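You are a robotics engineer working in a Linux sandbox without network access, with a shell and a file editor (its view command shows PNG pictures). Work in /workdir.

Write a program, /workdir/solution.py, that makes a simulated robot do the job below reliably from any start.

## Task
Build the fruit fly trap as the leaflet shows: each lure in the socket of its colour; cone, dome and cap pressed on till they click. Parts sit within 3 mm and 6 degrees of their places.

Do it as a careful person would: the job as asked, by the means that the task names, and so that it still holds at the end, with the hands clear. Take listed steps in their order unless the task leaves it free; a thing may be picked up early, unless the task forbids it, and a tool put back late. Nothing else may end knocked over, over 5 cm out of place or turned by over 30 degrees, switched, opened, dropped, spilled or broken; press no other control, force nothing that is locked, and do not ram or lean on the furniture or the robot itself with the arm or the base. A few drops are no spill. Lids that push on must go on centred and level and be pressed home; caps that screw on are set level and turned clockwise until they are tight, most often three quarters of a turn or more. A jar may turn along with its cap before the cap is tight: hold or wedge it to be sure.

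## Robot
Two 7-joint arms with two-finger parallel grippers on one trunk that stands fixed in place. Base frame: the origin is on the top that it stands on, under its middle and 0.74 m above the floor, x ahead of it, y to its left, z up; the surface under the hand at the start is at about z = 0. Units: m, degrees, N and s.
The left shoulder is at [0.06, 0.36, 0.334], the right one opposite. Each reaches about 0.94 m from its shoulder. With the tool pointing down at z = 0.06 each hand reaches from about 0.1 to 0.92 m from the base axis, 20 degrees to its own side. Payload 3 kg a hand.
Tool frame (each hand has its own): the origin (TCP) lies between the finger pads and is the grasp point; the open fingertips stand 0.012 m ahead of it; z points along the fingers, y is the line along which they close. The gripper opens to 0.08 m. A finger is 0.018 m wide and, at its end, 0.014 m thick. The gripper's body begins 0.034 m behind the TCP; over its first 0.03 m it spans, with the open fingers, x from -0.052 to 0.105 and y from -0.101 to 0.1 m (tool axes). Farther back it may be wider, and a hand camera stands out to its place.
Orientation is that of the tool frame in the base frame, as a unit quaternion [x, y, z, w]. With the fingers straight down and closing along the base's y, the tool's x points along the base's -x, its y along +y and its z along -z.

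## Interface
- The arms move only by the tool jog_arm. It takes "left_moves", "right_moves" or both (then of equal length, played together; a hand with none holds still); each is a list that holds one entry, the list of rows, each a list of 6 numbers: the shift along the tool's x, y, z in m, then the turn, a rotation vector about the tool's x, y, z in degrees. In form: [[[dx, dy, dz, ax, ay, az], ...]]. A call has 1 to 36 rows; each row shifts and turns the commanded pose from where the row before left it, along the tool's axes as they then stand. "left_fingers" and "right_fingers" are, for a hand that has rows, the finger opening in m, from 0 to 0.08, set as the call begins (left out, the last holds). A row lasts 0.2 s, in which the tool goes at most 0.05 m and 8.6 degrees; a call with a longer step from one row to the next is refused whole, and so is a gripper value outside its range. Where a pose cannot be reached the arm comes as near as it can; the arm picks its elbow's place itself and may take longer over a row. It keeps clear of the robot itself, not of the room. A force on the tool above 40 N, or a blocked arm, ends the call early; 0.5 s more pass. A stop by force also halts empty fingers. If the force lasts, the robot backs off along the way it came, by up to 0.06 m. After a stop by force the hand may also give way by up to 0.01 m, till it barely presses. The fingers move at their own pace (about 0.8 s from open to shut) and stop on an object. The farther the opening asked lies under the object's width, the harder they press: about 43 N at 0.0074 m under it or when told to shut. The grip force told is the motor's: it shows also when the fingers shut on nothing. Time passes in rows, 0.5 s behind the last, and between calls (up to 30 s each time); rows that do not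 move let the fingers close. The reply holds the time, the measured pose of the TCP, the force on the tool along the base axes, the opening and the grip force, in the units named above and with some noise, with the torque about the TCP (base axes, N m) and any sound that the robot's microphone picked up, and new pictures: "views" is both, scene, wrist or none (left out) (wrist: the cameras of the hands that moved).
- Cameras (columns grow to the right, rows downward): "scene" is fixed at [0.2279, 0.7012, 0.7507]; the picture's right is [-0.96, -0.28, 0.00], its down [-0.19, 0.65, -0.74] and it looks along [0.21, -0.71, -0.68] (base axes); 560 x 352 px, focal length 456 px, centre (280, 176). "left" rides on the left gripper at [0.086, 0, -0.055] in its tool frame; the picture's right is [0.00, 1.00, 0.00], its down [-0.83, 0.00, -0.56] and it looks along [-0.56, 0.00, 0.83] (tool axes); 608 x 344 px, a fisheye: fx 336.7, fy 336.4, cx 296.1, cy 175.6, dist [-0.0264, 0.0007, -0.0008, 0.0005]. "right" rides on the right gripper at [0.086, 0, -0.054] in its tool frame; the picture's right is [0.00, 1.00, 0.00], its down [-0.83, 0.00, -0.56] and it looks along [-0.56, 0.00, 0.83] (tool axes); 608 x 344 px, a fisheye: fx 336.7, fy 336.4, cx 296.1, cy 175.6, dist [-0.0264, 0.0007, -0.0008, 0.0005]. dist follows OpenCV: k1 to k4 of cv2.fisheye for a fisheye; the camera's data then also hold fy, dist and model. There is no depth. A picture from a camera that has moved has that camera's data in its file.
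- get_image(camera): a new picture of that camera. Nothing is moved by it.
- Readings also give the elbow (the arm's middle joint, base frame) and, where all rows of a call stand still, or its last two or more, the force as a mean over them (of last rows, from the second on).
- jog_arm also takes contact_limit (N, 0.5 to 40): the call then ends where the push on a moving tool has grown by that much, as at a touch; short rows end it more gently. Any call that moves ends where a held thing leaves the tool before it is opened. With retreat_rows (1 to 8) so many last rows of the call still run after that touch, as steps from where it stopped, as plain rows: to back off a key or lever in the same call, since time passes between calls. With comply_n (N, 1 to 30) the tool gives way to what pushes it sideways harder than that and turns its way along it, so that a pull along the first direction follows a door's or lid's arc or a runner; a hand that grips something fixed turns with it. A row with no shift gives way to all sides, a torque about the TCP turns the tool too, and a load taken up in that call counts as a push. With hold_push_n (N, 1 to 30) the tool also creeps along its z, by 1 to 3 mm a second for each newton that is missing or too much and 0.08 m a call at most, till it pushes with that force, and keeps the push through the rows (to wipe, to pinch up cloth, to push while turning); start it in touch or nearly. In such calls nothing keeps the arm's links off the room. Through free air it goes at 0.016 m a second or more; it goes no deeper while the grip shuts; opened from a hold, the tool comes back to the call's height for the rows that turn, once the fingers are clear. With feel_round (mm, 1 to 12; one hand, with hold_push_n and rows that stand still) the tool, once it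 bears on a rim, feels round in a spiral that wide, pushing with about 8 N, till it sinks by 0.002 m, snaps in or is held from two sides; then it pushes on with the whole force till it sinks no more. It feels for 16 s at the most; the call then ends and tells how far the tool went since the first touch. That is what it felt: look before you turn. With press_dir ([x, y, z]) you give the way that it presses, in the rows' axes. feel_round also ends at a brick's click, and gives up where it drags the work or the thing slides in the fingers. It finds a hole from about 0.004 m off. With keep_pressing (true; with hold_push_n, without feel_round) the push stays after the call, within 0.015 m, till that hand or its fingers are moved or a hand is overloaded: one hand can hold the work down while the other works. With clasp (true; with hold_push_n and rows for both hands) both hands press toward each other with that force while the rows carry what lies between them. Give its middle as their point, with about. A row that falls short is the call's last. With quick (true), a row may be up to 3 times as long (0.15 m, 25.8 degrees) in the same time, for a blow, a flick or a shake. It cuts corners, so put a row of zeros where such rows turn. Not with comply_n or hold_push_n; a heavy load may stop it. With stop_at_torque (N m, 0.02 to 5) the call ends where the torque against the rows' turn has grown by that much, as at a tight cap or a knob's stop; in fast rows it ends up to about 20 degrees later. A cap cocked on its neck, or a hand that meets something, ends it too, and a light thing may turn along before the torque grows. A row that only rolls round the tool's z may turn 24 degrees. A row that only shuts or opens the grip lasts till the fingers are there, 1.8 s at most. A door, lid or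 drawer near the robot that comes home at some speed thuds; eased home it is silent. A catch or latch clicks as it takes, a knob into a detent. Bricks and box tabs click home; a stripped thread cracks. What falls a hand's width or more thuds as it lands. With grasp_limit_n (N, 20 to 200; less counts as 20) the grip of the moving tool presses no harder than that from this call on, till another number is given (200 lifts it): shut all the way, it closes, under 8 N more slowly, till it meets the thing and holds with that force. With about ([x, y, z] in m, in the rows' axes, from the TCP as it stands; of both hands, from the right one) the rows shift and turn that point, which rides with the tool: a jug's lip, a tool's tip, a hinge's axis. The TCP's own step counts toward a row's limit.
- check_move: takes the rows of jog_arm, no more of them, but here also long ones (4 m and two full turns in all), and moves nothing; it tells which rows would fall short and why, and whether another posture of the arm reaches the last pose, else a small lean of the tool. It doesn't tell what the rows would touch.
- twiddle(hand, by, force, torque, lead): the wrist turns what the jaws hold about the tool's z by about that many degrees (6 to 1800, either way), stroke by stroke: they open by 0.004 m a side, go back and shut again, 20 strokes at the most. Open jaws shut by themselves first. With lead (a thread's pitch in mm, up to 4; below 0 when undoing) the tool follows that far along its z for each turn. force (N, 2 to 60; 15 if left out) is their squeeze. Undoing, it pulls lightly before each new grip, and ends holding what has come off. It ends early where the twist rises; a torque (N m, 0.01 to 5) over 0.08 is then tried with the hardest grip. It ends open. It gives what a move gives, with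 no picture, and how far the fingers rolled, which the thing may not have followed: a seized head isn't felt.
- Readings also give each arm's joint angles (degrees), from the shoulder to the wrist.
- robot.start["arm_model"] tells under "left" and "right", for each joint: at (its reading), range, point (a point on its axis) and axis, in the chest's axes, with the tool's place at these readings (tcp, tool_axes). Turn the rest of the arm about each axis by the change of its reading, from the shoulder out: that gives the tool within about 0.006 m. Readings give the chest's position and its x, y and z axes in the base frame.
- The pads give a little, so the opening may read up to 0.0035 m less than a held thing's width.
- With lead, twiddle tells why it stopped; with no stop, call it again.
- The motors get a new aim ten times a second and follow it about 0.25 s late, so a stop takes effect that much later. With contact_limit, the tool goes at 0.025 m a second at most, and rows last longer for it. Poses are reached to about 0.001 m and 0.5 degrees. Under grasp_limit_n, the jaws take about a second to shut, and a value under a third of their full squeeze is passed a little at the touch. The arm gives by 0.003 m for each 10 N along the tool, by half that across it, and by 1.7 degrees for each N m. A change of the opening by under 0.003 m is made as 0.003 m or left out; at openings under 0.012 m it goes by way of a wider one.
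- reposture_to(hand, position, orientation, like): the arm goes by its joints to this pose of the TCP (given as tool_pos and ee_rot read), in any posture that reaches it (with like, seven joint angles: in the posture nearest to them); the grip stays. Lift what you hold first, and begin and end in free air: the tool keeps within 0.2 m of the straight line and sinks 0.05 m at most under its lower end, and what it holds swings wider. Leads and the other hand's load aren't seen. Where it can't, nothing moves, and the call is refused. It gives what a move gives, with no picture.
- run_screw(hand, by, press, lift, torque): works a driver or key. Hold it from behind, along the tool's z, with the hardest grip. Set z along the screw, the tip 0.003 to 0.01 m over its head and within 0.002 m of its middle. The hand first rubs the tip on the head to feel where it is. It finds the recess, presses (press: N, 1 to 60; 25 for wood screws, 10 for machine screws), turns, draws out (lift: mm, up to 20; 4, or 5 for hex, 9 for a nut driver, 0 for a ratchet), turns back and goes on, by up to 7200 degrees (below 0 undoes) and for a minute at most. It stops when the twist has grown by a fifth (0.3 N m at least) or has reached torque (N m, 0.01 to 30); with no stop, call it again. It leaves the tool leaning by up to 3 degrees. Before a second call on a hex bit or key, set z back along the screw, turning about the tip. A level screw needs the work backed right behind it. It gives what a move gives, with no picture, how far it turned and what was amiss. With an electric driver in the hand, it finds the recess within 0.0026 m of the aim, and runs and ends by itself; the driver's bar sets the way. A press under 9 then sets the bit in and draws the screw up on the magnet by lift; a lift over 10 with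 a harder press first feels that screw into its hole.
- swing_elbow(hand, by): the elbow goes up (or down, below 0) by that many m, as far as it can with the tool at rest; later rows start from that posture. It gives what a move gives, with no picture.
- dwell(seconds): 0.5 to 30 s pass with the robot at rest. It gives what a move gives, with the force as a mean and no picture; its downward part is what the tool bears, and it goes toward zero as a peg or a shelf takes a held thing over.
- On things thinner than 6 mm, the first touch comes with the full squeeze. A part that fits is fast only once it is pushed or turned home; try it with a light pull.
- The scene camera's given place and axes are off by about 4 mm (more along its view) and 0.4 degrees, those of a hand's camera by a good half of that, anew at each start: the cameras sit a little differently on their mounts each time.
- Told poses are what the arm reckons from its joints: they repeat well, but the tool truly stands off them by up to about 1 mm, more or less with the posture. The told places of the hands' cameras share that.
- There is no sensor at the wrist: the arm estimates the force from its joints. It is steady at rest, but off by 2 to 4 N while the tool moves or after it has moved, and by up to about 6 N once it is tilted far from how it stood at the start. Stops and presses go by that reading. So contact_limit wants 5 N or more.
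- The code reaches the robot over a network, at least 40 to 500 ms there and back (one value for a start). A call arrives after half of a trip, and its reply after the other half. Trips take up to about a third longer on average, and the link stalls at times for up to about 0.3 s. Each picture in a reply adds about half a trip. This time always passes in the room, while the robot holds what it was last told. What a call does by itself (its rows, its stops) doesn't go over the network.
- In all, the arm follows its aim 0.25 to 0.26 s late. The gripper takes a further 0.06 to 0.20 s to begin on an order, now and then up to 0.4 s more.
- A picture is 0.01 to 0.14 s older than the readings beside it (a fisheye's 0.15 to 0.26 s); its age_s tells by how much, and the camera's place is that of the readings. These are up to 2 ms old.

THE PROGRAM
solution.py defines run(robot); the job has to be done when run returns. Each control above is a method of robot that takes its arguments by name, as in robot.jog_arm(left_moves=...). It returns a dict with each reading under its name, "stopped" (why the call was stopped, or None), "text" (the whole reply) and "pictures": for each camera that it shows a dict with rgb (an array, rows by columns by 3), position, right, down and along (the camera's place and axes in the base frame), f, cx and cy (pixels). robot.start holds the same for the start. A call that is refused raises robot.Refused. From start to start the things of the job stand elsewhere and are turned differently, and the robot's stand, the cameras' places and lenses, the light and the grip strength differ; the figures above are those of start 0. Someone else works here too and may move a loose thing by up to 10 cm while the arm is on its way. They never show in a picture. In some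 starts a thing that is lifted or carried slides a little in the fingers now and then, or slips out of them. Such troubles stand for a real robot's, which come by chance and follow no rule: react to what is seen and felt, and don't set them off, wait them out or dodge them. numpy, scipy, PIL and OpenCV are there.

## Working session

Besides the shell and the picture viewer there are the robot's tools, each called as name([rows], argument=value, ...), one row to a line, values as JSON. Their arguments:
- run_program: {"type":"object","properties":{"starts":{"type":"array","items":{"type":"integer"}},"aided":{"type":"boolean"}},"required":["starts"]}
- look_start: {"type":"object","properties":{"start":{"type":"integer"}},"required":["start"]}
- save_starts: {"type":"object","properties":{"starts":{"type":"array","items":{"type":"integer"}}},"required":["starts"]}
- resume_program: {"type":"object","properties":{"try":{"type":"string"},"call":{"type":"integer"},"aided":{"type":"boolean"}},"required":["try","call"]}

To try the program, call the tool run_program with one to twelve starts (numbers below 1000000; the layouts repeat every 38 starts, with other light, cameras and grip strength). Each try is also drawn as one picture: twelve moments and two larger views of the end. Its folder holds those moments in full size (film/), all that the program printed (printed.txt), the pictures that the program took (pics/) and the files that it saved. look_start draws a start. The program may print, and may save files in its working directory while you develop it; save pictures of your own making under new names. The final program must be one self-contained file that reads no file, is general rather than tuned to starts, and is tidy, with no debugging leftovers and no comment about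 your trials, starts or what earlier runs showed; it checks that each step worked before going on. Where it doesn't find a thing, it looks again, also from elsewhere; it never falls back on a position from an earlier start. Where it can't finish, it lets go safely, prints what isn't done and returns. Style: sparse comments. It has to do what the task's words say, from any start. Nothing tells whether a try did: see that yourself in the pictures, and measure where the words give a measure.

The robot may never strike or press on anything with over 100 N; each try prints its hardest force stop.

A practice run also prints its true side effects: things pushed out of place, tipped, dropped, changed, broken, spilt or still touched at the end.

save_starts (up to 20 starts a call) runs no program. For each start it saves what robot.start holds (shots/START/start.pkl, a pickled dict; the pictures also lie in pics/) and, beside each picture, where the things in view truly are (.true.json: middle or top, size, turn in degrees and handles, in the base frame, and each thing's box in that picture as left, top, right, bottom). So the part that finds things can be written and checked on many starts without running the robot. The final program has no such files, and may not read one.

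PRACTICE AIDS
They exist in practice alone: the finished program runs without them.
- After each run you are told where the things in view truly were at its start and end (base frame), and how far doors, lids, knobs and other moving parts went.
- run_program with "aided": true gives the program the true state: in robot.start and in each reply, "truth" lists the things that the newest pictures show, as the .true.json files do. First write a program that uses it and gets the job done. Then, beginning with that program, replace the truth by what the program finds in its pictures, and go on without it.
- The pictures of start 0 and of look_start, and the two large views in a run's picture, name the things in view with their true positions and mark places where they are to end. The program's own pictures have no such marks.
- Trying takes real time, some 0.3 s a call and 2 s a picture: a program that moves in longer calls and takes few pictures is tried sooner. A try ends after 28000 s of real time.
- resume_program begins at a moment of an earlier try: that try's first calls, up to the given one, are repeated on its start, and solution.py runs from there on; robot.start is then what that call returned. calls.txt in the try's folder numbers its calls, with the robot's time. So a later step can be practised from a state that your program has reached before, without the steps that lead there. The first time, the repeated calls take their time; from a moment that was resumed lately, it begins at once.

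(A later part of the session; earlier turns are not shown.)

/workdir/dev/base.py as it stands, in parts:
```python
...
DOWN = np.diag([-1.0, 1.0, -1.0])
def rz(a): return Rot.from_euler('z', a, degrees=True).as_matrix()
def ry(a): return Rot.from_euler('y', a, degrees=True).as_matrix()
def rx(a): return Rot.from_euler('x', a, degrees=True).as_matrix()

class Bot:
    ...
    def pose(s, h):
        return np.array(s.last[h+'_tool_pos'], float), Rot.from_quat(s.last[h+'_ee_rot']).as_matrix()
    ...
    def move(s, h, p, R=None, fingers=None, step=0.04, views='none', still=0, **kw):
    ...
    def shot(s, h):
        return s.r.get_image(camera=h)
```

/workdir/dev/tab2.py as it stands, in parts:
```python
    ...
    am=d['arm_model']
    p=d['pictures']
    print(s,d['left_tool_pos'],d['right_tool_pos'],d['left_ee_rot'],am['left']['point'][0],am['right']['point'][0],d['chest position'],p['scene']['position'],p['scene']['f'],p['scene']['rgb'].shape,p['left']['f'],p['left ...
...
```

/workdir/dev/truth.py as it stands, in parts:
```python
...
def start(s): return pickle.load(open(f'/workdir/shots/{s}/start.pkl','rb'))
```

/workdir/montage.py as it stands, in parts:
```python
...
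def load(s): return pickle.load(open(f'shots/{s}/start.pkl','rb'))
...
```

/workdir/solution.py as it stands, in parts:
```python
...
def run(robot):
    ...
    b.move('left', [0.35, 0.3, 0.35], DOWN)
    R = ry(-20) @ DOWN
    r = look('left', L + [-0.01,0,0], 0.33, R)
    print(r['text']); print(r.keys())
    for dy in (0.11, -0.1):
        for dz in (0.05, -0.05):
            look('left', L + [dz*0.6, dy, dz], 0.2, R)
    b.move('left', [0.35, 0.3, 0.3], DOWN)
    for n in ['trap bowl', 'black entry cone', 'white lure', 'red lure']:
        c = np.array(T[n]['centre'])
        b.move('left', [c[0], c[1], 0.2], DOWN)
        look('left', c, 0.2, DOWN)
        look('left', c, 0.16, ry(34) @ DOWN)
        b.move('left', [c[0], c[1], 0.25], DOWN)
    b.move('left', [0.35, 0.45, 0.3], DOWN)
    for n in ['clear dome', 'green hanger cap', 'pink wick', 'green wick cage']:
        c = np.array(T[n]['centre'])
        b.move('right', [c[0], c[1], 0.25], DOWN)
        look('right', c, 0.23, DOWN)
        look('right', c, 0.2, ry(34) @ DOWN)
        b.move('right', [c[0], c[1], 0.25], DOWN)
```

View /workdir/pics/a.png

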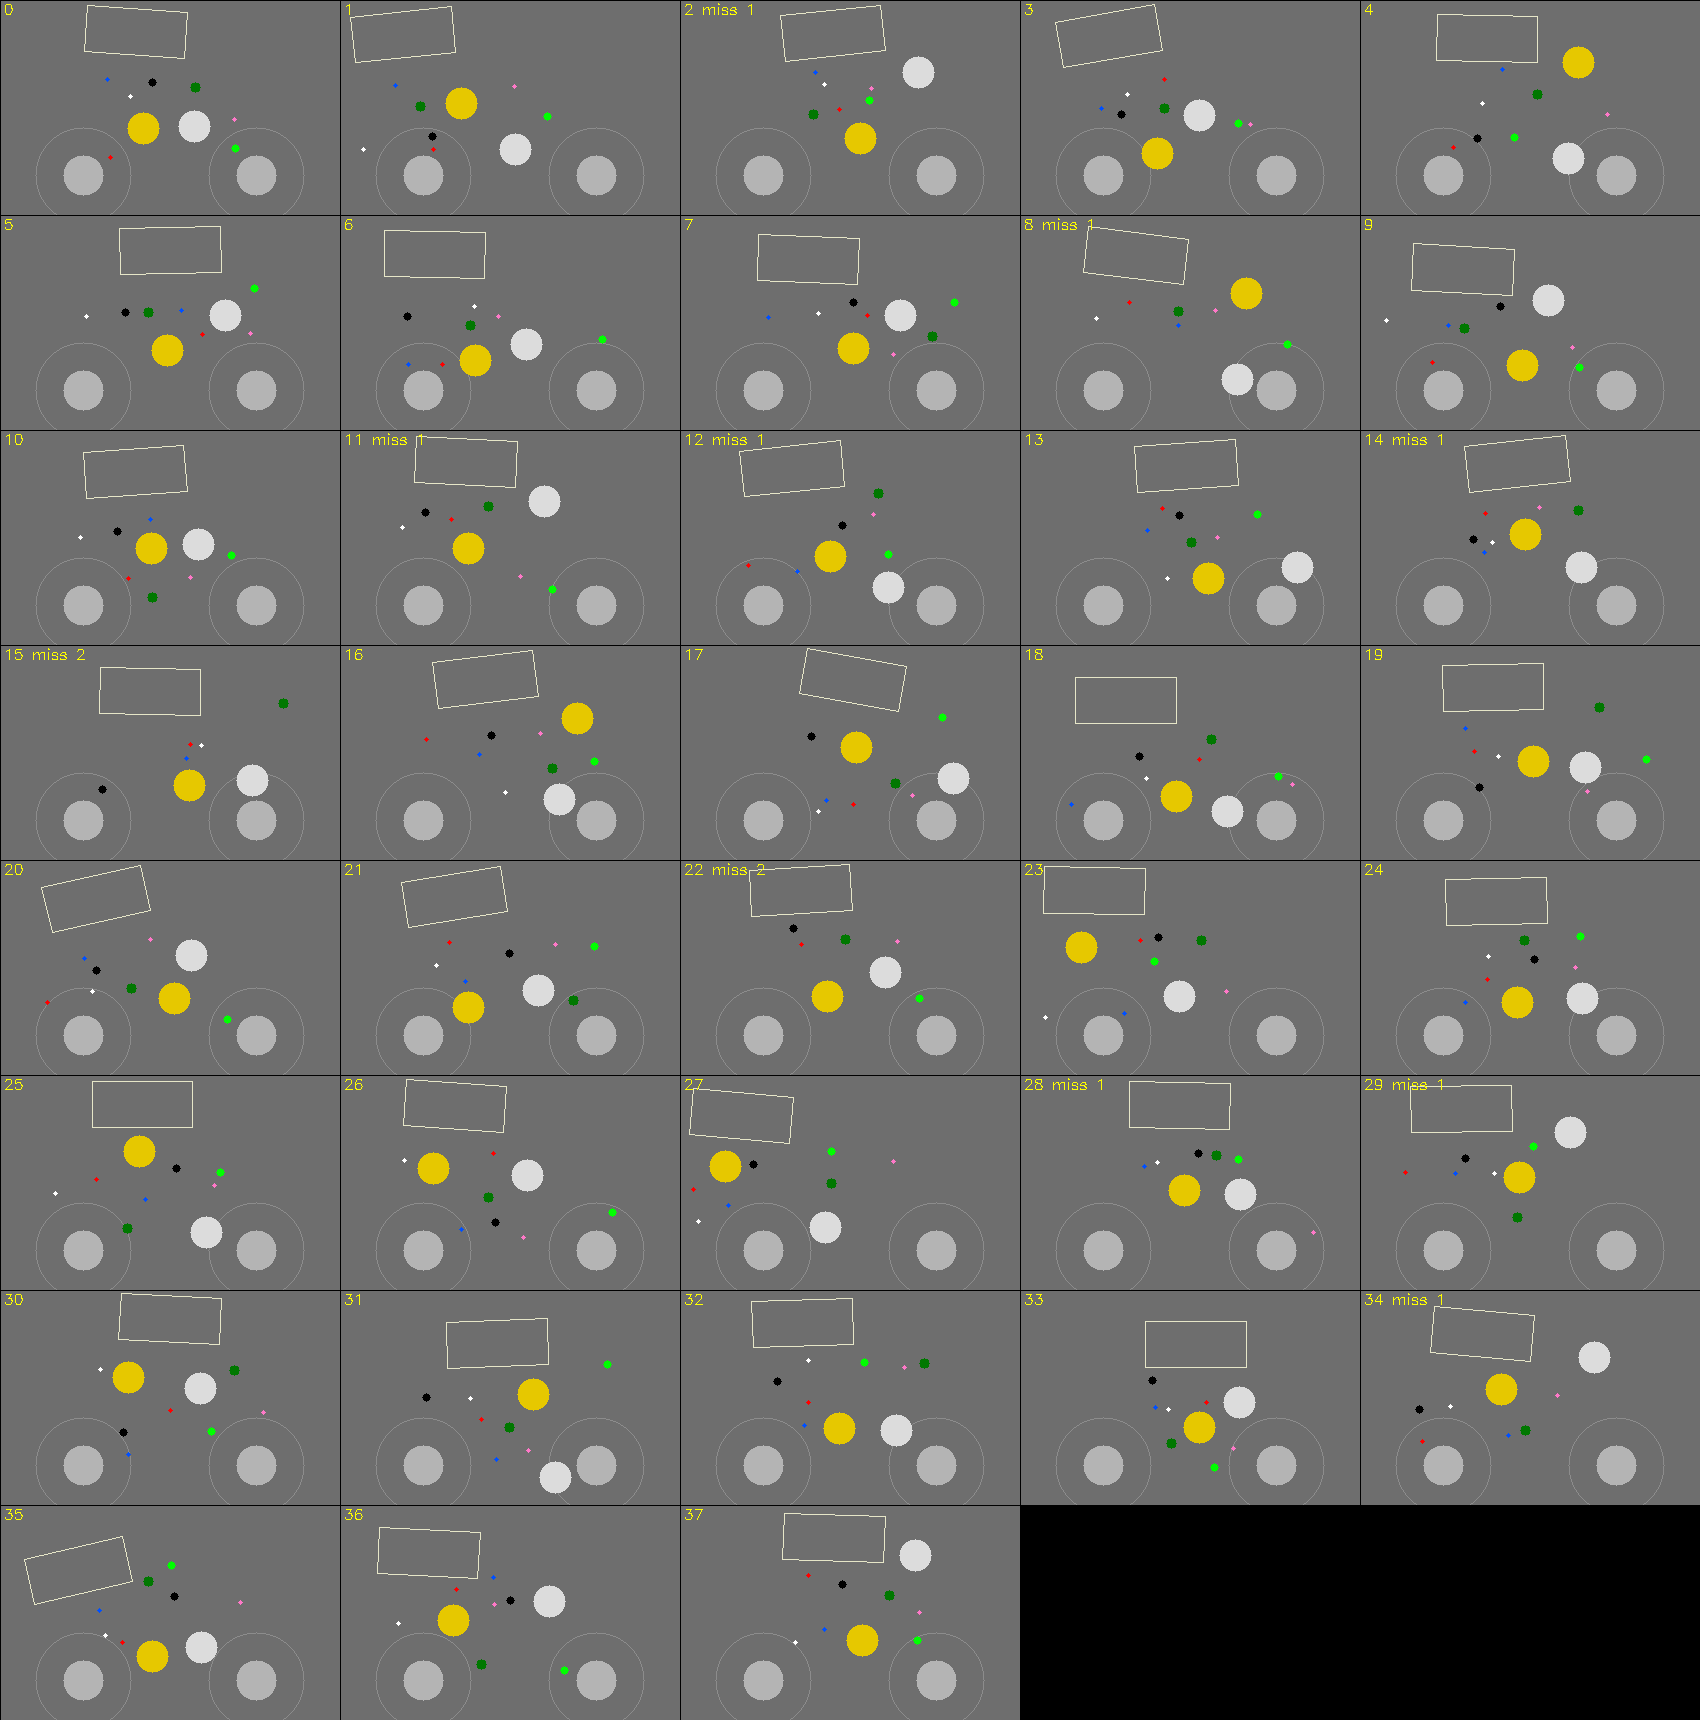

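```bash
cd /workdir; cat > dev/kin.py <<'E'
import numpy as np
from scipy.spatial.transform import Rotation as Rot
UPPER, FORE, ELBOW_OFF, WRIST_OFF, TOOL_LEN, SHOULDER_Z = 0.316, 0.384, 0.0825, 0.088, 0.207, 0.334
DH = [(0, SHOULDER_Z, 0), (0, 0, -1), (0, UPPER, 1), (ELBOW_OFF, 0, 1), (-ELBOW_OFF, FORE, -1), (0, 0, 1), (WRIST_OFF, TOOL_LEN, 1)]
BASE = {'left': np.array([0.06, 0.36, 0]), 'right': np.array([0.06, -0.36, 0])}
def sg(h):
    m = -1 if h == 'left' else 1
    return np.array([m, 1, m, -1, m, -1, m], float)
OFF = np.array([0, 0, 0, 0, 0, 180, 180.0])
def to_q(h, r): return np.radians(sg(h)*np.asarray(r) + OFF)
def to_r(h, q): return (np.degrees(q) - OFF)*sg(h)
RANGE = np.array([[-164.0, 164.0], [-99.0, 99.0], [-164.0, 164.0], [6.0, 174.0], [-164.0, 164.0], [-33.0, 179.0], [-209.0, 119.0]])
def lim(h): return np.sort(np.stack([to_q(h, RANGE[:,0]), to_q(h, RANGE[:,1])]), 0)
def fk(h, q):
    q = np.atleast_2d(q); n = len(q)
    R = np.tile(np.eye(3), (n,1,1)); p = np.tile(BASE[h], (n,1)); Rs=[]; ps=[]
    for i,(a,d,al) in enumerate(DH):
        x,y,z = R[:,:,0],R[:,:,1],R[:,:,2]
        if al: y,z = al*z, -al*y
        p = p + a*x + d*z
        c,s = np.cos(q[:,i:i+1]), np.sin(q[:,i:i+1])
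        R = np.stack([c*x+s*y, c*y-s*x, z], 2); Rs.append(R); ps.append(p)
    return np.stack(ps,1), np.stack(Rs,1)
def unit(v): return v/np.maximum(np.linalg.norm(v,axis=-1,keepdims=True),1e-12)
def dot(a,b): return (a*b).sum(-1)
def ik(h, p, R, q7):
    """all postures for poses (n) x last joint angle (n); returns q (4,n,7), ok (4,n)"""
    z7 = R[:,:,2]
    x6 = R[:,:,0]*np.cos(q7)[:,None] - R[:,:,1]*np.sin(q7)[:,None]
    z6 = np.cross(x6, -z7); y6 = -z7
    W = p - TOOL_LEN*z7 - WRIST_OFF*x6
    S = BASE[h] + [0,0,SHOULDER_Z]
    v = W-S; L = np.linalg.norm(v,axis=1)
    l1,l2 = np.hypot(UPPER,ELBOW_OFF), np.hypot(FORE,ELBOW_OFF)
    c = (l1**2+l2**2-L**2)/(2*l1*l2); ok = np.abs(c)<1
    q4 = np.arccos(np.clip(c,-1,1)) + np.arctan2(UPPER,ELBOW_OFF)+np.arctan2(FORE,ELBOW_OFF) - 2*np.pi
    # shoulder->wrist in frame 4
    vx = -ELBOW_OFF + ELBOW_OFF*np.cos(q4) + UPPER*np.sin(q4)
    vy = FORE - ELBOW_OFF*np.sin(q4) + UPPER*np.cos(q4)
    a,b = dot(v,x6), dot(v,y6); r = np.hypot(a,b); ok &= np.abs(vy)<r
    out=[]; oks=[]; lo,hi = lim(h)
    for s6 in (1,-1):
        q6 = np.arctan2(a,b) + s6*np.arccos(np.clip(vy/r,-1,1))
        q6 = (q6+1)%(2*np.pi)-1
        z5 = x6*np.sin(q6)[:,None] + y6*np.cos(q6)[:,None]
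        x5 = x6*np.cos(q6)[:,None] - y6*np.sin(q6)[:,None]
        x4 = unit((v - vy[:,None]*z5)*np.sign(vx)[:,None])
        z4 = np.cross(x4,z5)
        q5 = np.arctan2(-dot(x5,z4), dot(x5,x4))
        x3 = x4*np.cos(q4)[:,None] - z5*np.sin(q4)[:,None]
        z3 = x4*np.sin(q4)[:,None] + z5*np.cos(q4)[:,None]
        for s2 in (1,-1):
            q2 = s2*np.arccos(np.clip(z3[:,2],-1,1)); q1 = np.arctan2(s2*z3[:,1], s2*z3[:,0])
            z2 = np.stack([-np.sin(q1),np.cos(q1),0*q1],1); x2 = np.cross(z2,z3)
            q3 = np.arctan2(dot(x3,z2), dot(x3,x2))
            q = np.stack([q1,q2,q3,q4,q5,q6,q7],1); out.append(q); oks.append(ok & ((q>lo)&(q<hi)).all(1))
    return np.array(out), np.array(oks)
E
cat > dev/t.py <<'E'
import sys; sys.path.insert(0,'dev')
from kin import *; from truth import *
for s in (0,1,15):
    d=start(s)
    for h in BASE:
        q=to_q(h,d['arm_model'][h]['at']); P,R=fk(h,q)
        print(h,(P[0,6]-d[h+'_tool_pos']).round(4),Rot.from_matrix(R[0,6]).as_quat().round(3),(P[0,3]-d[h+'_elbow']).round(4))
        Q,ok=ik(h,P[:,6],R[:,6],q[6:7]); print(np.degrees(q).round(1)); print(np.degrees(Q[:,0]).round(1),ok.T)
E
python3 dev/t.py | head -30
```

```text
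left [-0.0001 -0.0001 -0.0001] [ 0.  1. -0. -0.] [-0.0004  0.0005  0.0001]
[  -4.8   -4.    -2.4 -123.6   -0.2  119.6  172.9]
[[ 1.752e+02  4.000e+00  1.776e+02 -1.236e+02 -2.000e-01  1.196e+02
   1.729e+02]
 [-4.800e+00 -4.000e+00 -2.400e+00 -1.236e+02 -2.000e-01  1.196e+02
   1.729e+02]
 [-7.300e+00  1.340e+02  1.799e+02 -1.236e+02 -1.798e+02  1.030e+01
   1.729e+02]
 [ 1.727e+02 -1.340e+02 -1.000e-01 -1.236e+02 -1.798e+02  1.030e+01
   1.729e+02]] [[False  True False False]]
right [ 0.0001 -0.      0.0002] [-0.  1. -0.  0.] [-0.0003 -0.0001  0.0001]
[  12.2    9.9    5.2 -117.3   -1.1  127.2  198. ]
[[  12.2    9.9    5.2 -117.3   -1.1  127.2  198. ]
 [-167.8   -9.9 -174.8 -117.3   -1.1  127.2  198. ]
 [  16.4  140.3  179.3 -117.3 -178.9   23.   198. ]
 [-163.6 -140.3   -0.7 -117.3 -178.9   23.   198. ]] [[ True False False False]]
left [ 0.0002 -0.0003 -0.    ] [-0.001  1.     0.     0.   ] [-0.0005 -0.0001  0.    ]
[  -7.   -61.3   16.9 -162.9   15.2  102.3  177.9]
[[ 173.    61.3 -163.1 -162.9   15.2  102.3  177.9]
 [  -7.   -61.3   16.9 -162.9   15.2  102.3  177.9]
 [   4.   132.4  169.5 -162.9  164.8  -30.9  177.9]
 [-176.  -132.4  -10.5 -162.9  164.8  -30.9  177.9]] [[False  True False False]]
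right [ 0.      0.0001 -0.0001] [-0.  1.  0. -0.] [-0.0003  0.0002 -0.0003]
[   0.7   20.    -0.8 -105.4    0.3  125.4  179.8]
[[   0.7   20.    -0.8 -105.4    0.3  125.4  179.8]
 [-179.3  -20.   179.2 -105.4    0.3  125.4  179.8]
 [   0.3  136.5 -179.7 -105.4  179.7   31.1  179.8]
 [-179.7 -136.5    0.3 -105.4  179.7   31.1  179.8]] [[ True False False False]]
left [ 0.0001  0.0001 -0.    ] [-0.  1.  0. -0.] [ 0.0002 -0.0003 -0.0002]
[-40.1  25.2   0.4 -87.5  -0.2 112.7 140.4]
```

```bash
cd /workdir; cat > dev/exp2.py <<'E'
CAM = np.array([0.086, 0, -0.055]); AL = np.array([-0.56, 0, 0.83])
def goto(b, h, p, R, verbose=False):
    q0 = to_q(h, b.last[h+'_joint angles']); lo,hi = lim(h)
    q7 = np.linspace(lo[6], hi[6], 300); n=len(q7)
    Q, ok = ik(h, np.tile(p,(n,1)), np.tile(R,(n,1,1)), q7); Q = Q[ok]
    P,_ = fk(h,Q)
    c = 0.1*((Q-q0)**2).sum(1) + (0.02/(np.minimum(Q-lo,hi-Q)+0.01)).sum(1) - 5*P[:,3,2]
    q = Q[c.argmin()]
    t0=b.last['time']
    try:
        b.last = b.r.reposture_to(hand=h, position=[float(v) for v in p], orientation=[float(v) for v in Rot.from_matrix(R).as_quat()], like=[float(v) for v in to_r(h,q)])
    except b.r.Refused as e:
        print('REFUSED', e); return
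    print('goto', h, np.round(p,3), 'dq', np.degrees(np.abs(q-q0)).max().round(), 'dt %.1f'%(b.last['time']-t0), 'qerr', (np.array(b.last[h+'_joint angles'])-to_r(h,q)).round(1), 'perr', (b.pose(h)[0]-p).round(4))
    if verbose: print(b.last['text'])
def run(robot):
    b = Bot(robot)
    T = {t['name']: t for t in robot.start['truth']}
    def snap(h, tag):
        b.last = robot.dwell(seconds=0.5)
        r = b.shot(h); print('SNAP', tag)
        pickle.dump(dict(pic=r['pictures'][h], read={k:v for k,v in b.last.items() if k!='pictures'}), open(f'{tag}.pkl','wb'))
    def view(h, tgt, dist, R):
        goto(b, h, np.array(tgt) - R @ AL * dist - R @ CAM, R)
    goto(b,'right',np.array([0.42,-0.15,0.3]),DOWN,True)
    VL = rz(-90) @ ry(-56) @ DOWN
    view('left',[0.42,-0.15,0.36],0.33,VL)
    for a in (0,90,180,-90):
        goto(b,'right',np.array([0.42,-0.15,0.3]),rz(a)@DOWN)
        snap('left',f'hand{a}')
    print(robot.check_move(right_moves=[[[0,0,0.2,0,0,0],[0.35,-0.1,0,0,0,0]]])['text'])
    view('left',[0.0,0,0.2],0.4,rz(180) @ ry(-50) @ DOWN); snap('left','pole0')
    view('left',[0.06,-0.36,0.1],0.5,rz(-135) @ ry(-35) @ DOWN); snap('left','pole1')
    goto(b,'left',np.array([0.42,0.3,0.3]),DOWN)
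    for n,z,yaw,w in [('green hanger cap',0.027,90,0.08),('clear dome',0.1,90,0.08),('pink wick',0.052,90,0.06)]:
        c = np.array(T[n]['centre']); R = rz(yaw)@DOWN
        goto(b,'right',np.array([c[0],c[1],0.2]),R)
        r=b.move('right',[c[0],c[1],z],R,fingers=w,step=0.02,still=1); print(r['right_joint angles'], r['stopped'])
        r=b.move('right',[c[0],c[1],z],R,fingers=0.0,grasp_limit_n=30,still=5); print(n,r['text'])
        r=b.move('right',[c[0],c[1],0.25],R,step=0.02); print(r['right_joint angles'], r['right_grip_width'])
        H = np.array([0.42,-0.05,0.3])
        goto(b,'right',H,rz(90)@DOWN)
        d = 0.22 if 'dome' in n else 0.19
        view('left',H-[0,0,z-c[2]],d,VL); snap('left',n.split()[-1]+'_side'); snap('right',n.split()[-1]+'_held')
        view('left',H+[0,0.03,0],d+0.03,VL)
        goto(b,'right',H,rx(50)@rz(90)@DOWN); snap('left',n.split()[-1]+'_under')
        goto(b,'left',np.array([0.42,0.3,0.3]),DOWN)
        goto(b,'right',np.array([c[0],c[1],0.25]),R)
        b.move('right',[c[0],c[1],z+0.02],R,step=0.02)
        r=b.move('right',[c[0],c[1],z-0.002],R,step=0.005,contact_limit=6); print(r['text'])
        b.move('right',b.pose('right')[0],fingers=w,still=4)
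        b.move('right',[c[0],c[1],0.22],R)
    goto(b,'right',np.array([0.42,-0.3,0.3]),DOWN)
    VR = rz(90) @ ry(-56) @ DOWN
    for n,z,yaw,w in [('black entry cone',0.0135,-90,0.07),('white lure',0.058,-90,0.06)]:
        c = np.array(T[n]['centre']); R = rz(yaw)@DOWN
        if 'cone' in n: R = DOWN@rz(0); R=rz(60)@DOWN
        goto(b,'left',np.array([c[0],c[1],0.2]),R)
        r=b.move('left',[c[0],c[1],z],R,fingers=w,step=0.02,still=1); print(r['left_joint angles'], r['stopped'])
        r=b.move('left',[c[0],c[1],z],R,fingers=0.0,grasp_limit_n=30,still=5); print(n,r['text'])
        r=b.move('left',[c[0],c[1],0.25],R,step=0.02); print(r['left_joint angles'], r['left_grip_width'])
        H = np.array([0.42,0.05,0.3])
        goto(b,'left',H,rz(-90)@DOWN)
        d = 0.18
        view('right',H-[0,0,z-c[2]],d,VR); snap('right',n.split()[-1]+'_side'); snap('left',n.split()[-1]+'_held')
        view('right',H-[0,0.0,0],d+0.02,VR)
        goto(b,'left',H,rx(-50)@rz(-90)@DOWN); snap('right',n.split()[-1]+'_under')
        goto(b,'right',np.array([0.42,-0.3,0.3]),DOWN)
        goto(b,'left',np.array([c[0],c[1],0.25]),R)
        b.move('left',[c[0],c[1],z+0.02],R,step=0.02)
        r=b.move('left',[c[0],c[1],z-0.001],R,step=0.005,contact_limit=6); print(r['text'])
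        b.move('left',b.pose('left')[0],fingers=w,still=4)
        b.move('left',[c[0],c[1],0.22],R)
E
cat dev/base.py dev/kin.py dev/exp2.py > solution.py
```

```text
(no output)
```

run_program(starts=[0], aided=true)

```text
start 0: the program ran to its end; ended at 258 s after 123 calls; force stops 2, the hardest at 60 N; side effects: none; picture: runs/005_start0/film.png
truly, at the start (base frame, m): trap bowl middle [0.255, 0.109, 0.024], turned 33.0 degrees; red lure middle [0.134, 0.248, 0.032], turned -21.0 degrees; white lure middle [0.39, 0.163, 0.032], turned 127.0 degrees; blue lure middle [0.46, 0.259, 0.032], turned -71.0 degrees; green wick cage middle [0.173, -0.271, 0.027], turned -40.0 degrees; pink wick middle [0.292, -0.267, 0.03], turned -176.0 degrees; black entry cone middle [0.45, 0.074, 0.015], turned 170.0 degrees; clear dome middle [0.265, -0.1, 0.054], turned -121.0 degrees; green hanger cap middle [0.429, -0.105, 0.028], turned -72.0 degrees; leaflet middle [0.659, 0.142, 0.133], turned -94.0 degrees
truly, at the end (base frame, m): trap bowl middle [0.255, 0.109, 0.024], turned 33.0 degrees; red lure middle [0.134, 0.248, 0.032], turned -21.0 degrees; white lure middle [0.389, 0.163, 0.032], turned 127.0 degrees; blue lure middle [0.46, 0.259, 0.032], turned -71.0 degrees; green wick cage middle [0.173, -0.271, 0.027], turned -40.0 degrees; pink wick middle [0.292, -0.267, 0.03], turned -176.0 degrees; black entry cone middle [0.45, 0.074, 0.015], turned 170.0 degrees; clear dome middle [0.266, -0.1, 0.054], turned -121.0 degrees; green hanger cap middle [0.488, -0.094, 0.028], turned -76.0 degrees; leaflet middle [0.659, 0.142, 0.133], turned -94.0 degrees
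1.3
left_tool_pos: [0.3908, 0.1626, 0.0577]
left_ee_rot: [0.708, 0.706, 0.0, 0.001]
left_ft_force: [0.5, 1.0, 1.8]
left_mean force: [0.46, 1.0, 1.88]
left_ft_torque: [-0.25, 0.11, 0.12]
left_grip_width: 0.0198
left_finger_force: 0.0
left_joint angles: [39.0, 11.8, -6.5, 157.6, 7.4, 10.6, -64.7]
left_elbow: [0.1779, 0.276, 0.627]
right_tool_pos: [0.4202, -0.3, 0.3]
right_ee_rot: [0.001, 1.0, 0.003, -0.001]
right_ft_force: [1.0, 1.3, 0.1]
right_mean force: [1.01, 1.32, 0.07]
right_ft_torque: [-0.05, 0.25, -0.01]
right_grip_width: 0.0603
right_finger_force: 0.0
right_joint angles: [-14.2, -32.9, 22.8, 153.3, 14.6, 58.4, -2.4]
right_elbow: [-0.037, -0.3031, 0.6411]
left joints allow a turn about the tool's z of: [200.0, -230.0]
chest position: [0.0, 0.0, 0.3341]
chest axes: [[1.0, 0.0, 0.0], [0.0, 1.0, 0.0], [0.0, 0.0, 1.0]]
stops so far: 2, the hardest at 60 N
[41.6, -21.8, -11.1, 154.3, -5.5, 47.6, -54.7] 0.0168
goto left [0.42 0.05 0.3 ] dq 19.0 dt 2.4 qerr [ 2.7 -0.2 -2.6  0.2 -0.7 -0.3  0.4] perr [-0.0002  0.0001 -0.0005]
goto right [ 0.42  -0.037  0.315] dq 117.0 dt 3.8 qerr [ 1.7  0.2 -1.4  0.  -0.4 -0.8  0.5] perr [0.0001 0.     0.0005]
SNAP lure_side
SNAP lure_held
goto right [ 0.42  -0.057  0.341] dq 13.0 dt 2.2 qerr [ 0.3  0.1 -0.2 -0.2 -0.4 -0.1  0.3] perr [ 0.0003  0.0001 -0.0002]
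goto left [0.42 0.05 0.3 ] dq 72.0 dt 2.9 qerr [ 1.   0.  -1.  -0.  -0.2 -0.2 -0. ] perr [ 0.0005 -0.0002 -0.0003]
SNAP lure_under
goto right [ 0.42 -0.3   0.3 ] dq 113.0 dt 4.5 qerr [-1.5 -0.5  1.5  0.2  1.1 -0.  -1.1] perr [-0.0002 -0.0004 -0.0001]
goto left [0.39  0.163 0.25 ] dq 65.0 dt 2.7 qerr [-1.1 -0.1  1.3  0.2  0.3 -0.2 -0.4] perr [ 0.      0.0005 -0.0004]
time: 253.3
left_tool_pos: [0.3901, 0.1625, 0.0578]
left_ee_rot: [0.706, 0.708, -0.002, 0.0]
left_ft_force: [0.8, 0.0, 1.6]
left_ft_torque: [-0.06, 0.1, 0.08]
left_grip_width: 0.0165
left_finger_force: 24.6
left_joint angles: [19.7, 11.8, 9.0, 157.5, -8.3, 11.0, -53.1]
left_elbow: [0.192, 0.2989, 0.627]
right_tool_pos: [0.4198, -0.3002, 0.2999]
right_ee_rot: [-0.002, 1.0, 0.0, 0.003]
right_ft_force: [0.5, 1.3, -0.6]
right_ft_torque: [-0.17, 0.12, -0.11]
right_grip_width: 0.0603
right_finger_force: 0.1
right_joint angles: [-14.5, -33.3, 23.2, 153.6, 14.8, 58.2, -2.8]
right_elbow: [-0.0391, -0.3008, 0.6399]
left joints allow a turn about the tool's z of: [200.0, -230.0]
chest position: [0.0, 0.0, 0.3341]
chest axes: [[1.0, 0.0, 0.0001], [0.0, 1.0, 0.0], [-0.0001, 0.0, 1.0]]
stops so far: 2, the hardest at 60 N
```

```bash
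cd /workdir; R=runs/005_start0; ls $R; grep -vE "^(left|right)_(ee_rot|ft_torque|elbow|joint|mean)|^chest|joints allow" $R/printed.txt | cut -c1-220 | head -120
```

```text
calls.txt
cap_held.pkl
cap_side.pkl
cap_under.pkl
cone_held.pkl
cone_side.pkl
cone_under.pkl
dome_held.pkl
dome_side.pkl
dome_under.pkl
film
film.png
hand-90.pkl
hand0.pkl
hand180.pkl
hand90.pkl
lure_held.pkl
lure_side.pkl
lure_under.pkl
pics
pole0.pkl
pole1.pkl
printed.txt
solution.py
wick_held.pkl
wick_side.pkl
wick_under.pkl
goto right [ 0.42 -0.15  0.3 ] dq 31.0 dt 1.8 qerr [-0.5 -0.1  0.4  0.1  0.1 -0.2 -0.1] perr [ 0.0001 -0.0004  0.0001]
time: 1.8
left_tool_pos: [0.5785, 0.2939, 0.3298]
left_ft_force: [0.1, -0.3, -0.1]
left_grip_width: 0.0801
left_finger_force: 0.1
right_tool_pos: [0.4201, -0.1504, 0.3001]
right_ft_force: [1.7, -0.3, -0.3]
right_grip_width: 0.0801
right_finger_force: 0.1
goto left [0.42  0.087 0.4  ] dq 112.0 dt 3.8 qerr [ 1.   0.1 -0.9 -0.  -0.5 -0.4  0.2] perr [ 0.0003 -0.0001 -0.0005]
goto right [ 0.42 -0.15  0.3 ] dq 0.0 dt 1.2 qerr [-0.5 -0.   0.4  0.   0.2  0.  -0.2] perr [ 0.0002 -0.0003  0.0001]
SNAP hand0
goto right [ 0.42 -0.15  0.3 ] dq 86.0 dt 3.8 qerr [-0.2  0.   0.1  0.   0.1  0.1 -0.1] perr [-0.0001  0.0001 -0.0003]
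SNAP hand90
goto right [ 0.42 -0.15  0.3 ] dq 88.0 dt 4.0 qerr [ 1.2 -0.2 -1.1  0.  -0.7 -0.   0.6] perr [ 0.     -0.0001  0.0001]
SNAP hand180
goto right [ 0.42 -0.15  0.3 ] dq 59.0 dt 3.5 qerr [-0.9  1.4  0.4  0.2  1.3 -1.  -1.3] perr [-0.0001  0.     -0.0004]
SNAP hand-90
right hand would fall short: row 2 (row 2: the arm would meet the other arm; short by 0.141 m and 0.0 degrees; another posture of the arm reaches the last pose)
REFUSED it found no way there; nothing moved
SNAP pole0
REFUSED it found no way there; nothing moved
SNAP pole1
goto left [0.42 0.3  0.3 ] dq 106.0 dt 4.2 qerr [ 0.4  0.  -0.3 -0.1 -0.3  0.1  0.5] perr [0.     0.     0.0003]
goto right [ 0.429 -0.105  0.2  ] dq 157.0 dt 4.8 qerr [-4.7  0.6  4.7  0.2  1.1 -0.4 -1. ] perr [ 0.0001 -0.0001 -0.0003]
[70.0, 23.1, -29.0, 143.9, 35.6, 18.9, -81.3] stopped in row 10 (right hand): the force on the tool passed its limit at 60 N (the readings are from after the stop); the commanded pose is now the measured one
green hanger cap time: 42.6
left_tool_pos: [0.42, 0.2998, 0.3002]
left_ft_force: [-0.1, 0.2, 0.5]
left_grip_width: 0.0801
left_finger_force: 0.1
right_tool_pos: [0.4339, -0.1038, 0.0471]
right_ft_force: [0.6, -0.9, 2.2]
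right_grip_width: 0.0729
right_finger_force: 0.1
stops so far: 2, the hardest at 60 N
stopped in row 3 (right hand): the force on the tool passed its limit at 54 N (the readings are from after the stop); the commanded pose is now the measured one
[81.6, -14.8, -47.1, 143.1, -14.3, 48.1, -44.7] 0.0729
goto right [ 0.42 -0.05  0.3 ] dq 11.0 dt 1.5 qerr [-2.6  0.5  2.6 -0.2  1.2  0.1 -0.7] perr [0.     0.0001 0.0001]
goto left [0.42  0.047 0.342] dq 117.0 dt 3.9 qerr [ 0.6  0.2 -0.8 -0.2 -0.5  0.   0.3] perr [0.0005 0.0003 0.0002]
SNAP cap_side
SNAP cap_held
goto left [0.42  0.107 0.341] dq 13.0 dt 2.2 qerr [ 0.7  0.1 -0.4 -0.  -0.2 -0.5 -0. ] perr [ 0.0003 -0.0005  0.0001]
goto right [ 0.42 -0.05  0.3 ] dq 73.0 dt 2.9 qerr [-1.6  0.5  1.3 -0.2  0.7  0.9 -0.5] perr [ 0.0003  0.0003 -0.0001]
SNAP cap_under
goto left [0.42 0.3  0.3 ] dq 115.0 dt 4.5 qerr [ 0.3  0.1 -0.1 -0.1 -0.3 -0.   0.2] perr [-0.0003 -0.0003 -0.0003]
goto right [ 0.429 -0.105  0.25 ] dq 68.0 dt 2.8 qerr [ 0.1 -0.1 -0.2  0.2 -0.1 -0.4  0.1] perr [-0.0001 -0.0002 -0.0006]
time: 73.3
left_tool_pos: [0.4198, 0.2997, 0.2997]
left_ft_force: [0.7, -0.6, 0.6]
left_grip_width: 0.0801
left_finger_force: 0.1
right_tool_pos: [0.4282, -0.1052, 0.0486]
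right_ft_force: [0.6, 0.7, 2.1]
right_grip_width: 0.0729
right_finger_force: 0.0
stops so far: 2, the hardest at 60 N
stopped in row 2 (right hand): the force on the tool changed by as much as was asked; the commanded pose now lies on the row's line, as far along as the tool got
goto right [ 0.265 -0.1    0.2  ] dq 22.0 dt 2.0 qerr [-0.6 -0.1  0.7  0.2  0.5 -0.2 -0.3] perr [-0.0005 -0.0003 -0.0001]
[49.0, -3.7, 2.9, 168.2, 0.7, 15.8, -38.9] None
clear dome time: 84.3
left_tool_pos: [0.4198, 0.2997, 0.2997]
left_ft_force: [0.7, -0.5, 0.8]
left_grip_width: 0.0801
left_finger_force: 0.0
right_tool_pos: [0.2646, -0.1001, 0.1005]
right_ft_force: [0.8, -0.3, 2.6]
right_grip_width: 0.0483
right_finger_force: 25.6
stops so far: 2, the hardest at 60 N
[49.3, -33.3, 2.6, 163.8, 2.0, 49.4, -39.9] 0.0483
goto right [ 0.42 -0.05  0.3 ] dq 29.0 dt 2.1 qerr [ 0.6  0.1 -0.6 -0.2 -0.1  0.2  0.3] perr [ 0.0003  0.0001 -0.0001]
goto left [0.42  0.077 0.295] dq 123.0 dt 4.1 qerr [ 1.4  0.1 -1.3  0.1 -0.4 -0.6  0.2] perr [-0.0002  0.     -0.0005]
SNAP dome_side
SNAP dome_held
goto left [0.42  0.137 0.341] dq 11.0 dt 2.0 qerr [-1.  -0.1  0.9  0.   0.5  0.5 -0.4] perr [ 0.0003  0.0002 -0.0003]
goto right [ 0.42 -0.05  0.3 ] dq 72.0 dt 2.8 qerr [-0.1  0.   0.2 -0.  -0.2 -0.1  0.2] perr [ 0.      0.0001 -0.0001]
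SNAP dome_under
goto left [0.42 0.3  0.3 ] dq 116.0 dt 4.6 qerr [ 1.   0.1 -0.9 -0.  -0.8 -0.1  0.9] perr [-0.0001 -0.0005  0.0007]
goto right [ 0.265 -0.1    0.25 ] dq 64.0 dt 2.8 qerr [ 0.7 -0.1 -0.6  0.2 -0.7 -0.4  0.7] perr [-0.0002  0.0002 -0.0002]
time: 114.8
left_tool_pos: [0.4199, 0.2994, 0.3006]
left_ft_force: [1.8, -1.4, -0.6]
left_grip_width: 0.0801
left_finger_force: 0.0
right_tool_pos: [0.2657, -0.0999, 0.1004]
right_ft_force: [0.8, -0.6, 3.7]
right_grip_width: 0.0483
right_finger_force: 26.4
stops so far: 2, the hardest at 60 N
stopped in row 5 (right hand): the force on the tool changed by as much as was asked; the commanded pose now lies on the row's line, as far along as the tool got
goto right [ 0.292 -0.267  0.2  ] dq 70.0 dt 3.1 qerr [ 0.9  2.3 -0.8  0.1 -1.  -2.2  0.7] perr [ 0.      0.     -0.0001]
[-34.5, -96.1, 74.8, 173.7, 75.4, 97.6, -118.4] None
pink wick time: 125.1
left_tool_pos: [0.4199, 0.2994, 0.3006]
left_ft_force: [1.7, -1.5, -0.5]
left_grip_width: 0.0801
left_finger_force: 0.0
right_tool_pos: [0.2919, -0.2671, 0.1868]
right_ft_force: [0.5, 1.2, -0.2]
right_grip_width: 0.0249
right_finger_force: 0.1
right hand out of reach, approached as far as the arm can: row 1 (row 1: the arm would meet the robot's body; short by 0.034 m and 0.0 degrees)
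stops so far: 2, the hardest at 60 N
[-32.2, -84.7, 55.7, 170.3, 55.5, 90.3, -114.2] 0.0
goto right [ 0.42 -0.05  0.3 ] dq 64.0 dt 3.0 qerr [ 2.7  1.7 -2.4 -0.  -2.3 -0.3  1.8] perr [-0.0001  0.0004 -0.0002]
goto left [0.42  0.047 0.319] dq 116.0 dt 3.8 qerr [-2.1 -0.   1.9  0.   0.5  0.6 -0.5] perr [-0.0003 -0.0003 -0.0004]
SNAP wick_side
SNAP wick_held
goto left [0.42  0.107 0.341] dq 9.0 dt 2.1 qerr [-0.6 -0.   0.5 -0.   0.2  0.3 -0.3] perr [0.0006 0.0005 0.0008]
goto right [ 0.42 -0.05  0.3 ] dq 60.0 dt 2.6 qerr [ 1.5  0.4 -1.4 -0.  -0.  -0.3 -0.2] perr [-0.0001  0.0006 -0.0004]
SNAP wick_under
goto left [0.42 0.3  0.3 ] dq 114.0 dt 4.5 qerr [ 0.6  0.1 -0.5  0.1 -0.4 -0.2  0.2] perr [ 0.0002  0.     -0.0002]
goto right [ 0.292 -0.267  0.25 ] dq 52.0 dt 2.6 qerr [ 3.2  2.6 -3.   0.5 -2.9 -2.6  2.3] perr [-0.0002 -0.0001 -0.0001]
time: 153.2
left_tool_pos: [0.4202, 0.2998, 0.2999]
left_ft_force: [0.8, -0.8, 0.4]
left_grip_width: 0.0801
left_finger_force: 0.1
```

View /workdir/runs/005_start0/film.png

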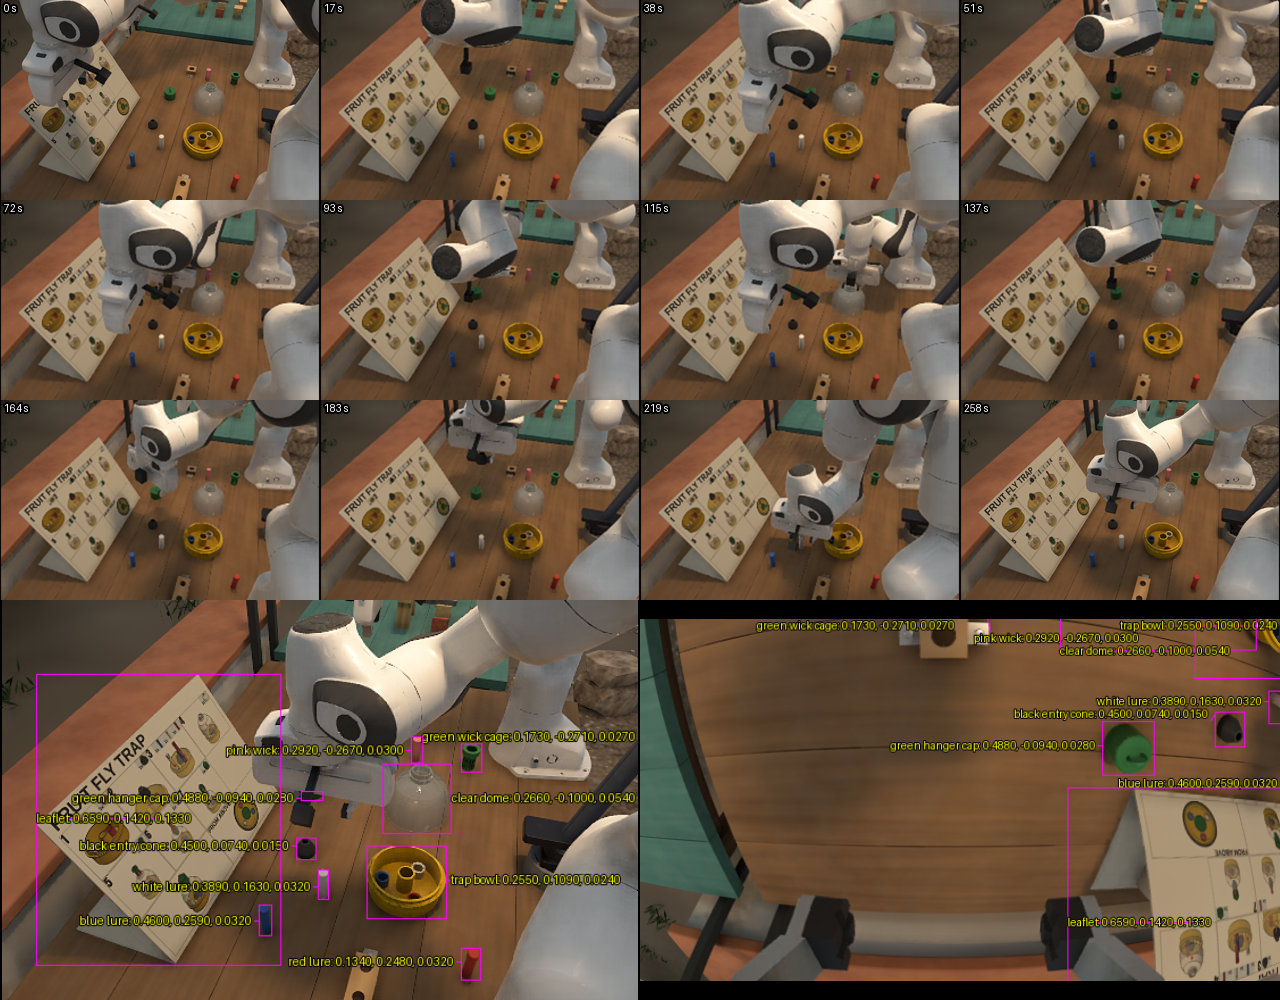

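```bash
cd /workdir; cat > dev/pm.py <<'E'
import sys,cv2,numpy as np,pickle
out=sys.argv[1]; cols=int(sys.argv[2]); sc=float(sys.argv[3]); R=sys.argv[4]
ims=[]
for f in sys.argv[5:]:
    im=pickle.load(open(f'{R}/{f}.pkl','rb'))['pic']['rgb'][::-1,::-1,::-1]
    im=cv2.resize(im,(int(608*sc),int(344*sc)),interpolation=cv2.INTER_CUBIC)
    cv2.putText(im,f,(3,12),0,0.4,(0,255,255),1); ims.append(im)
while len(ims)%cols: ims.append(ims[0]*0)
cv2.imwrite(out,np.vstack([np.hstack(ims[i:i+cols]) for i in range(0,len(ims),cols)]))
E
R=runs/005_start0; python3 dev/pm.py pics/a.png 2 1.3 $R hand0 hand90 hand180 hand-90; python3 dev/pm.py pics/b.png 3 1.05 $R dome_side dome_held dome_under cone_side cone_held cone_under lure_side lure_held lure_under; grep -A12 "^black entry cone" $R/printed.txt | grep -E "tool_pos|width|finger"
```

```text
left_tool_pos: [0.4499, 0.0744, 0.0141]
left_grip_width: 0.0369
left_finger_force: 25.7
right_tool_pos: [0.4196, -0.3004, 0.2998]
```

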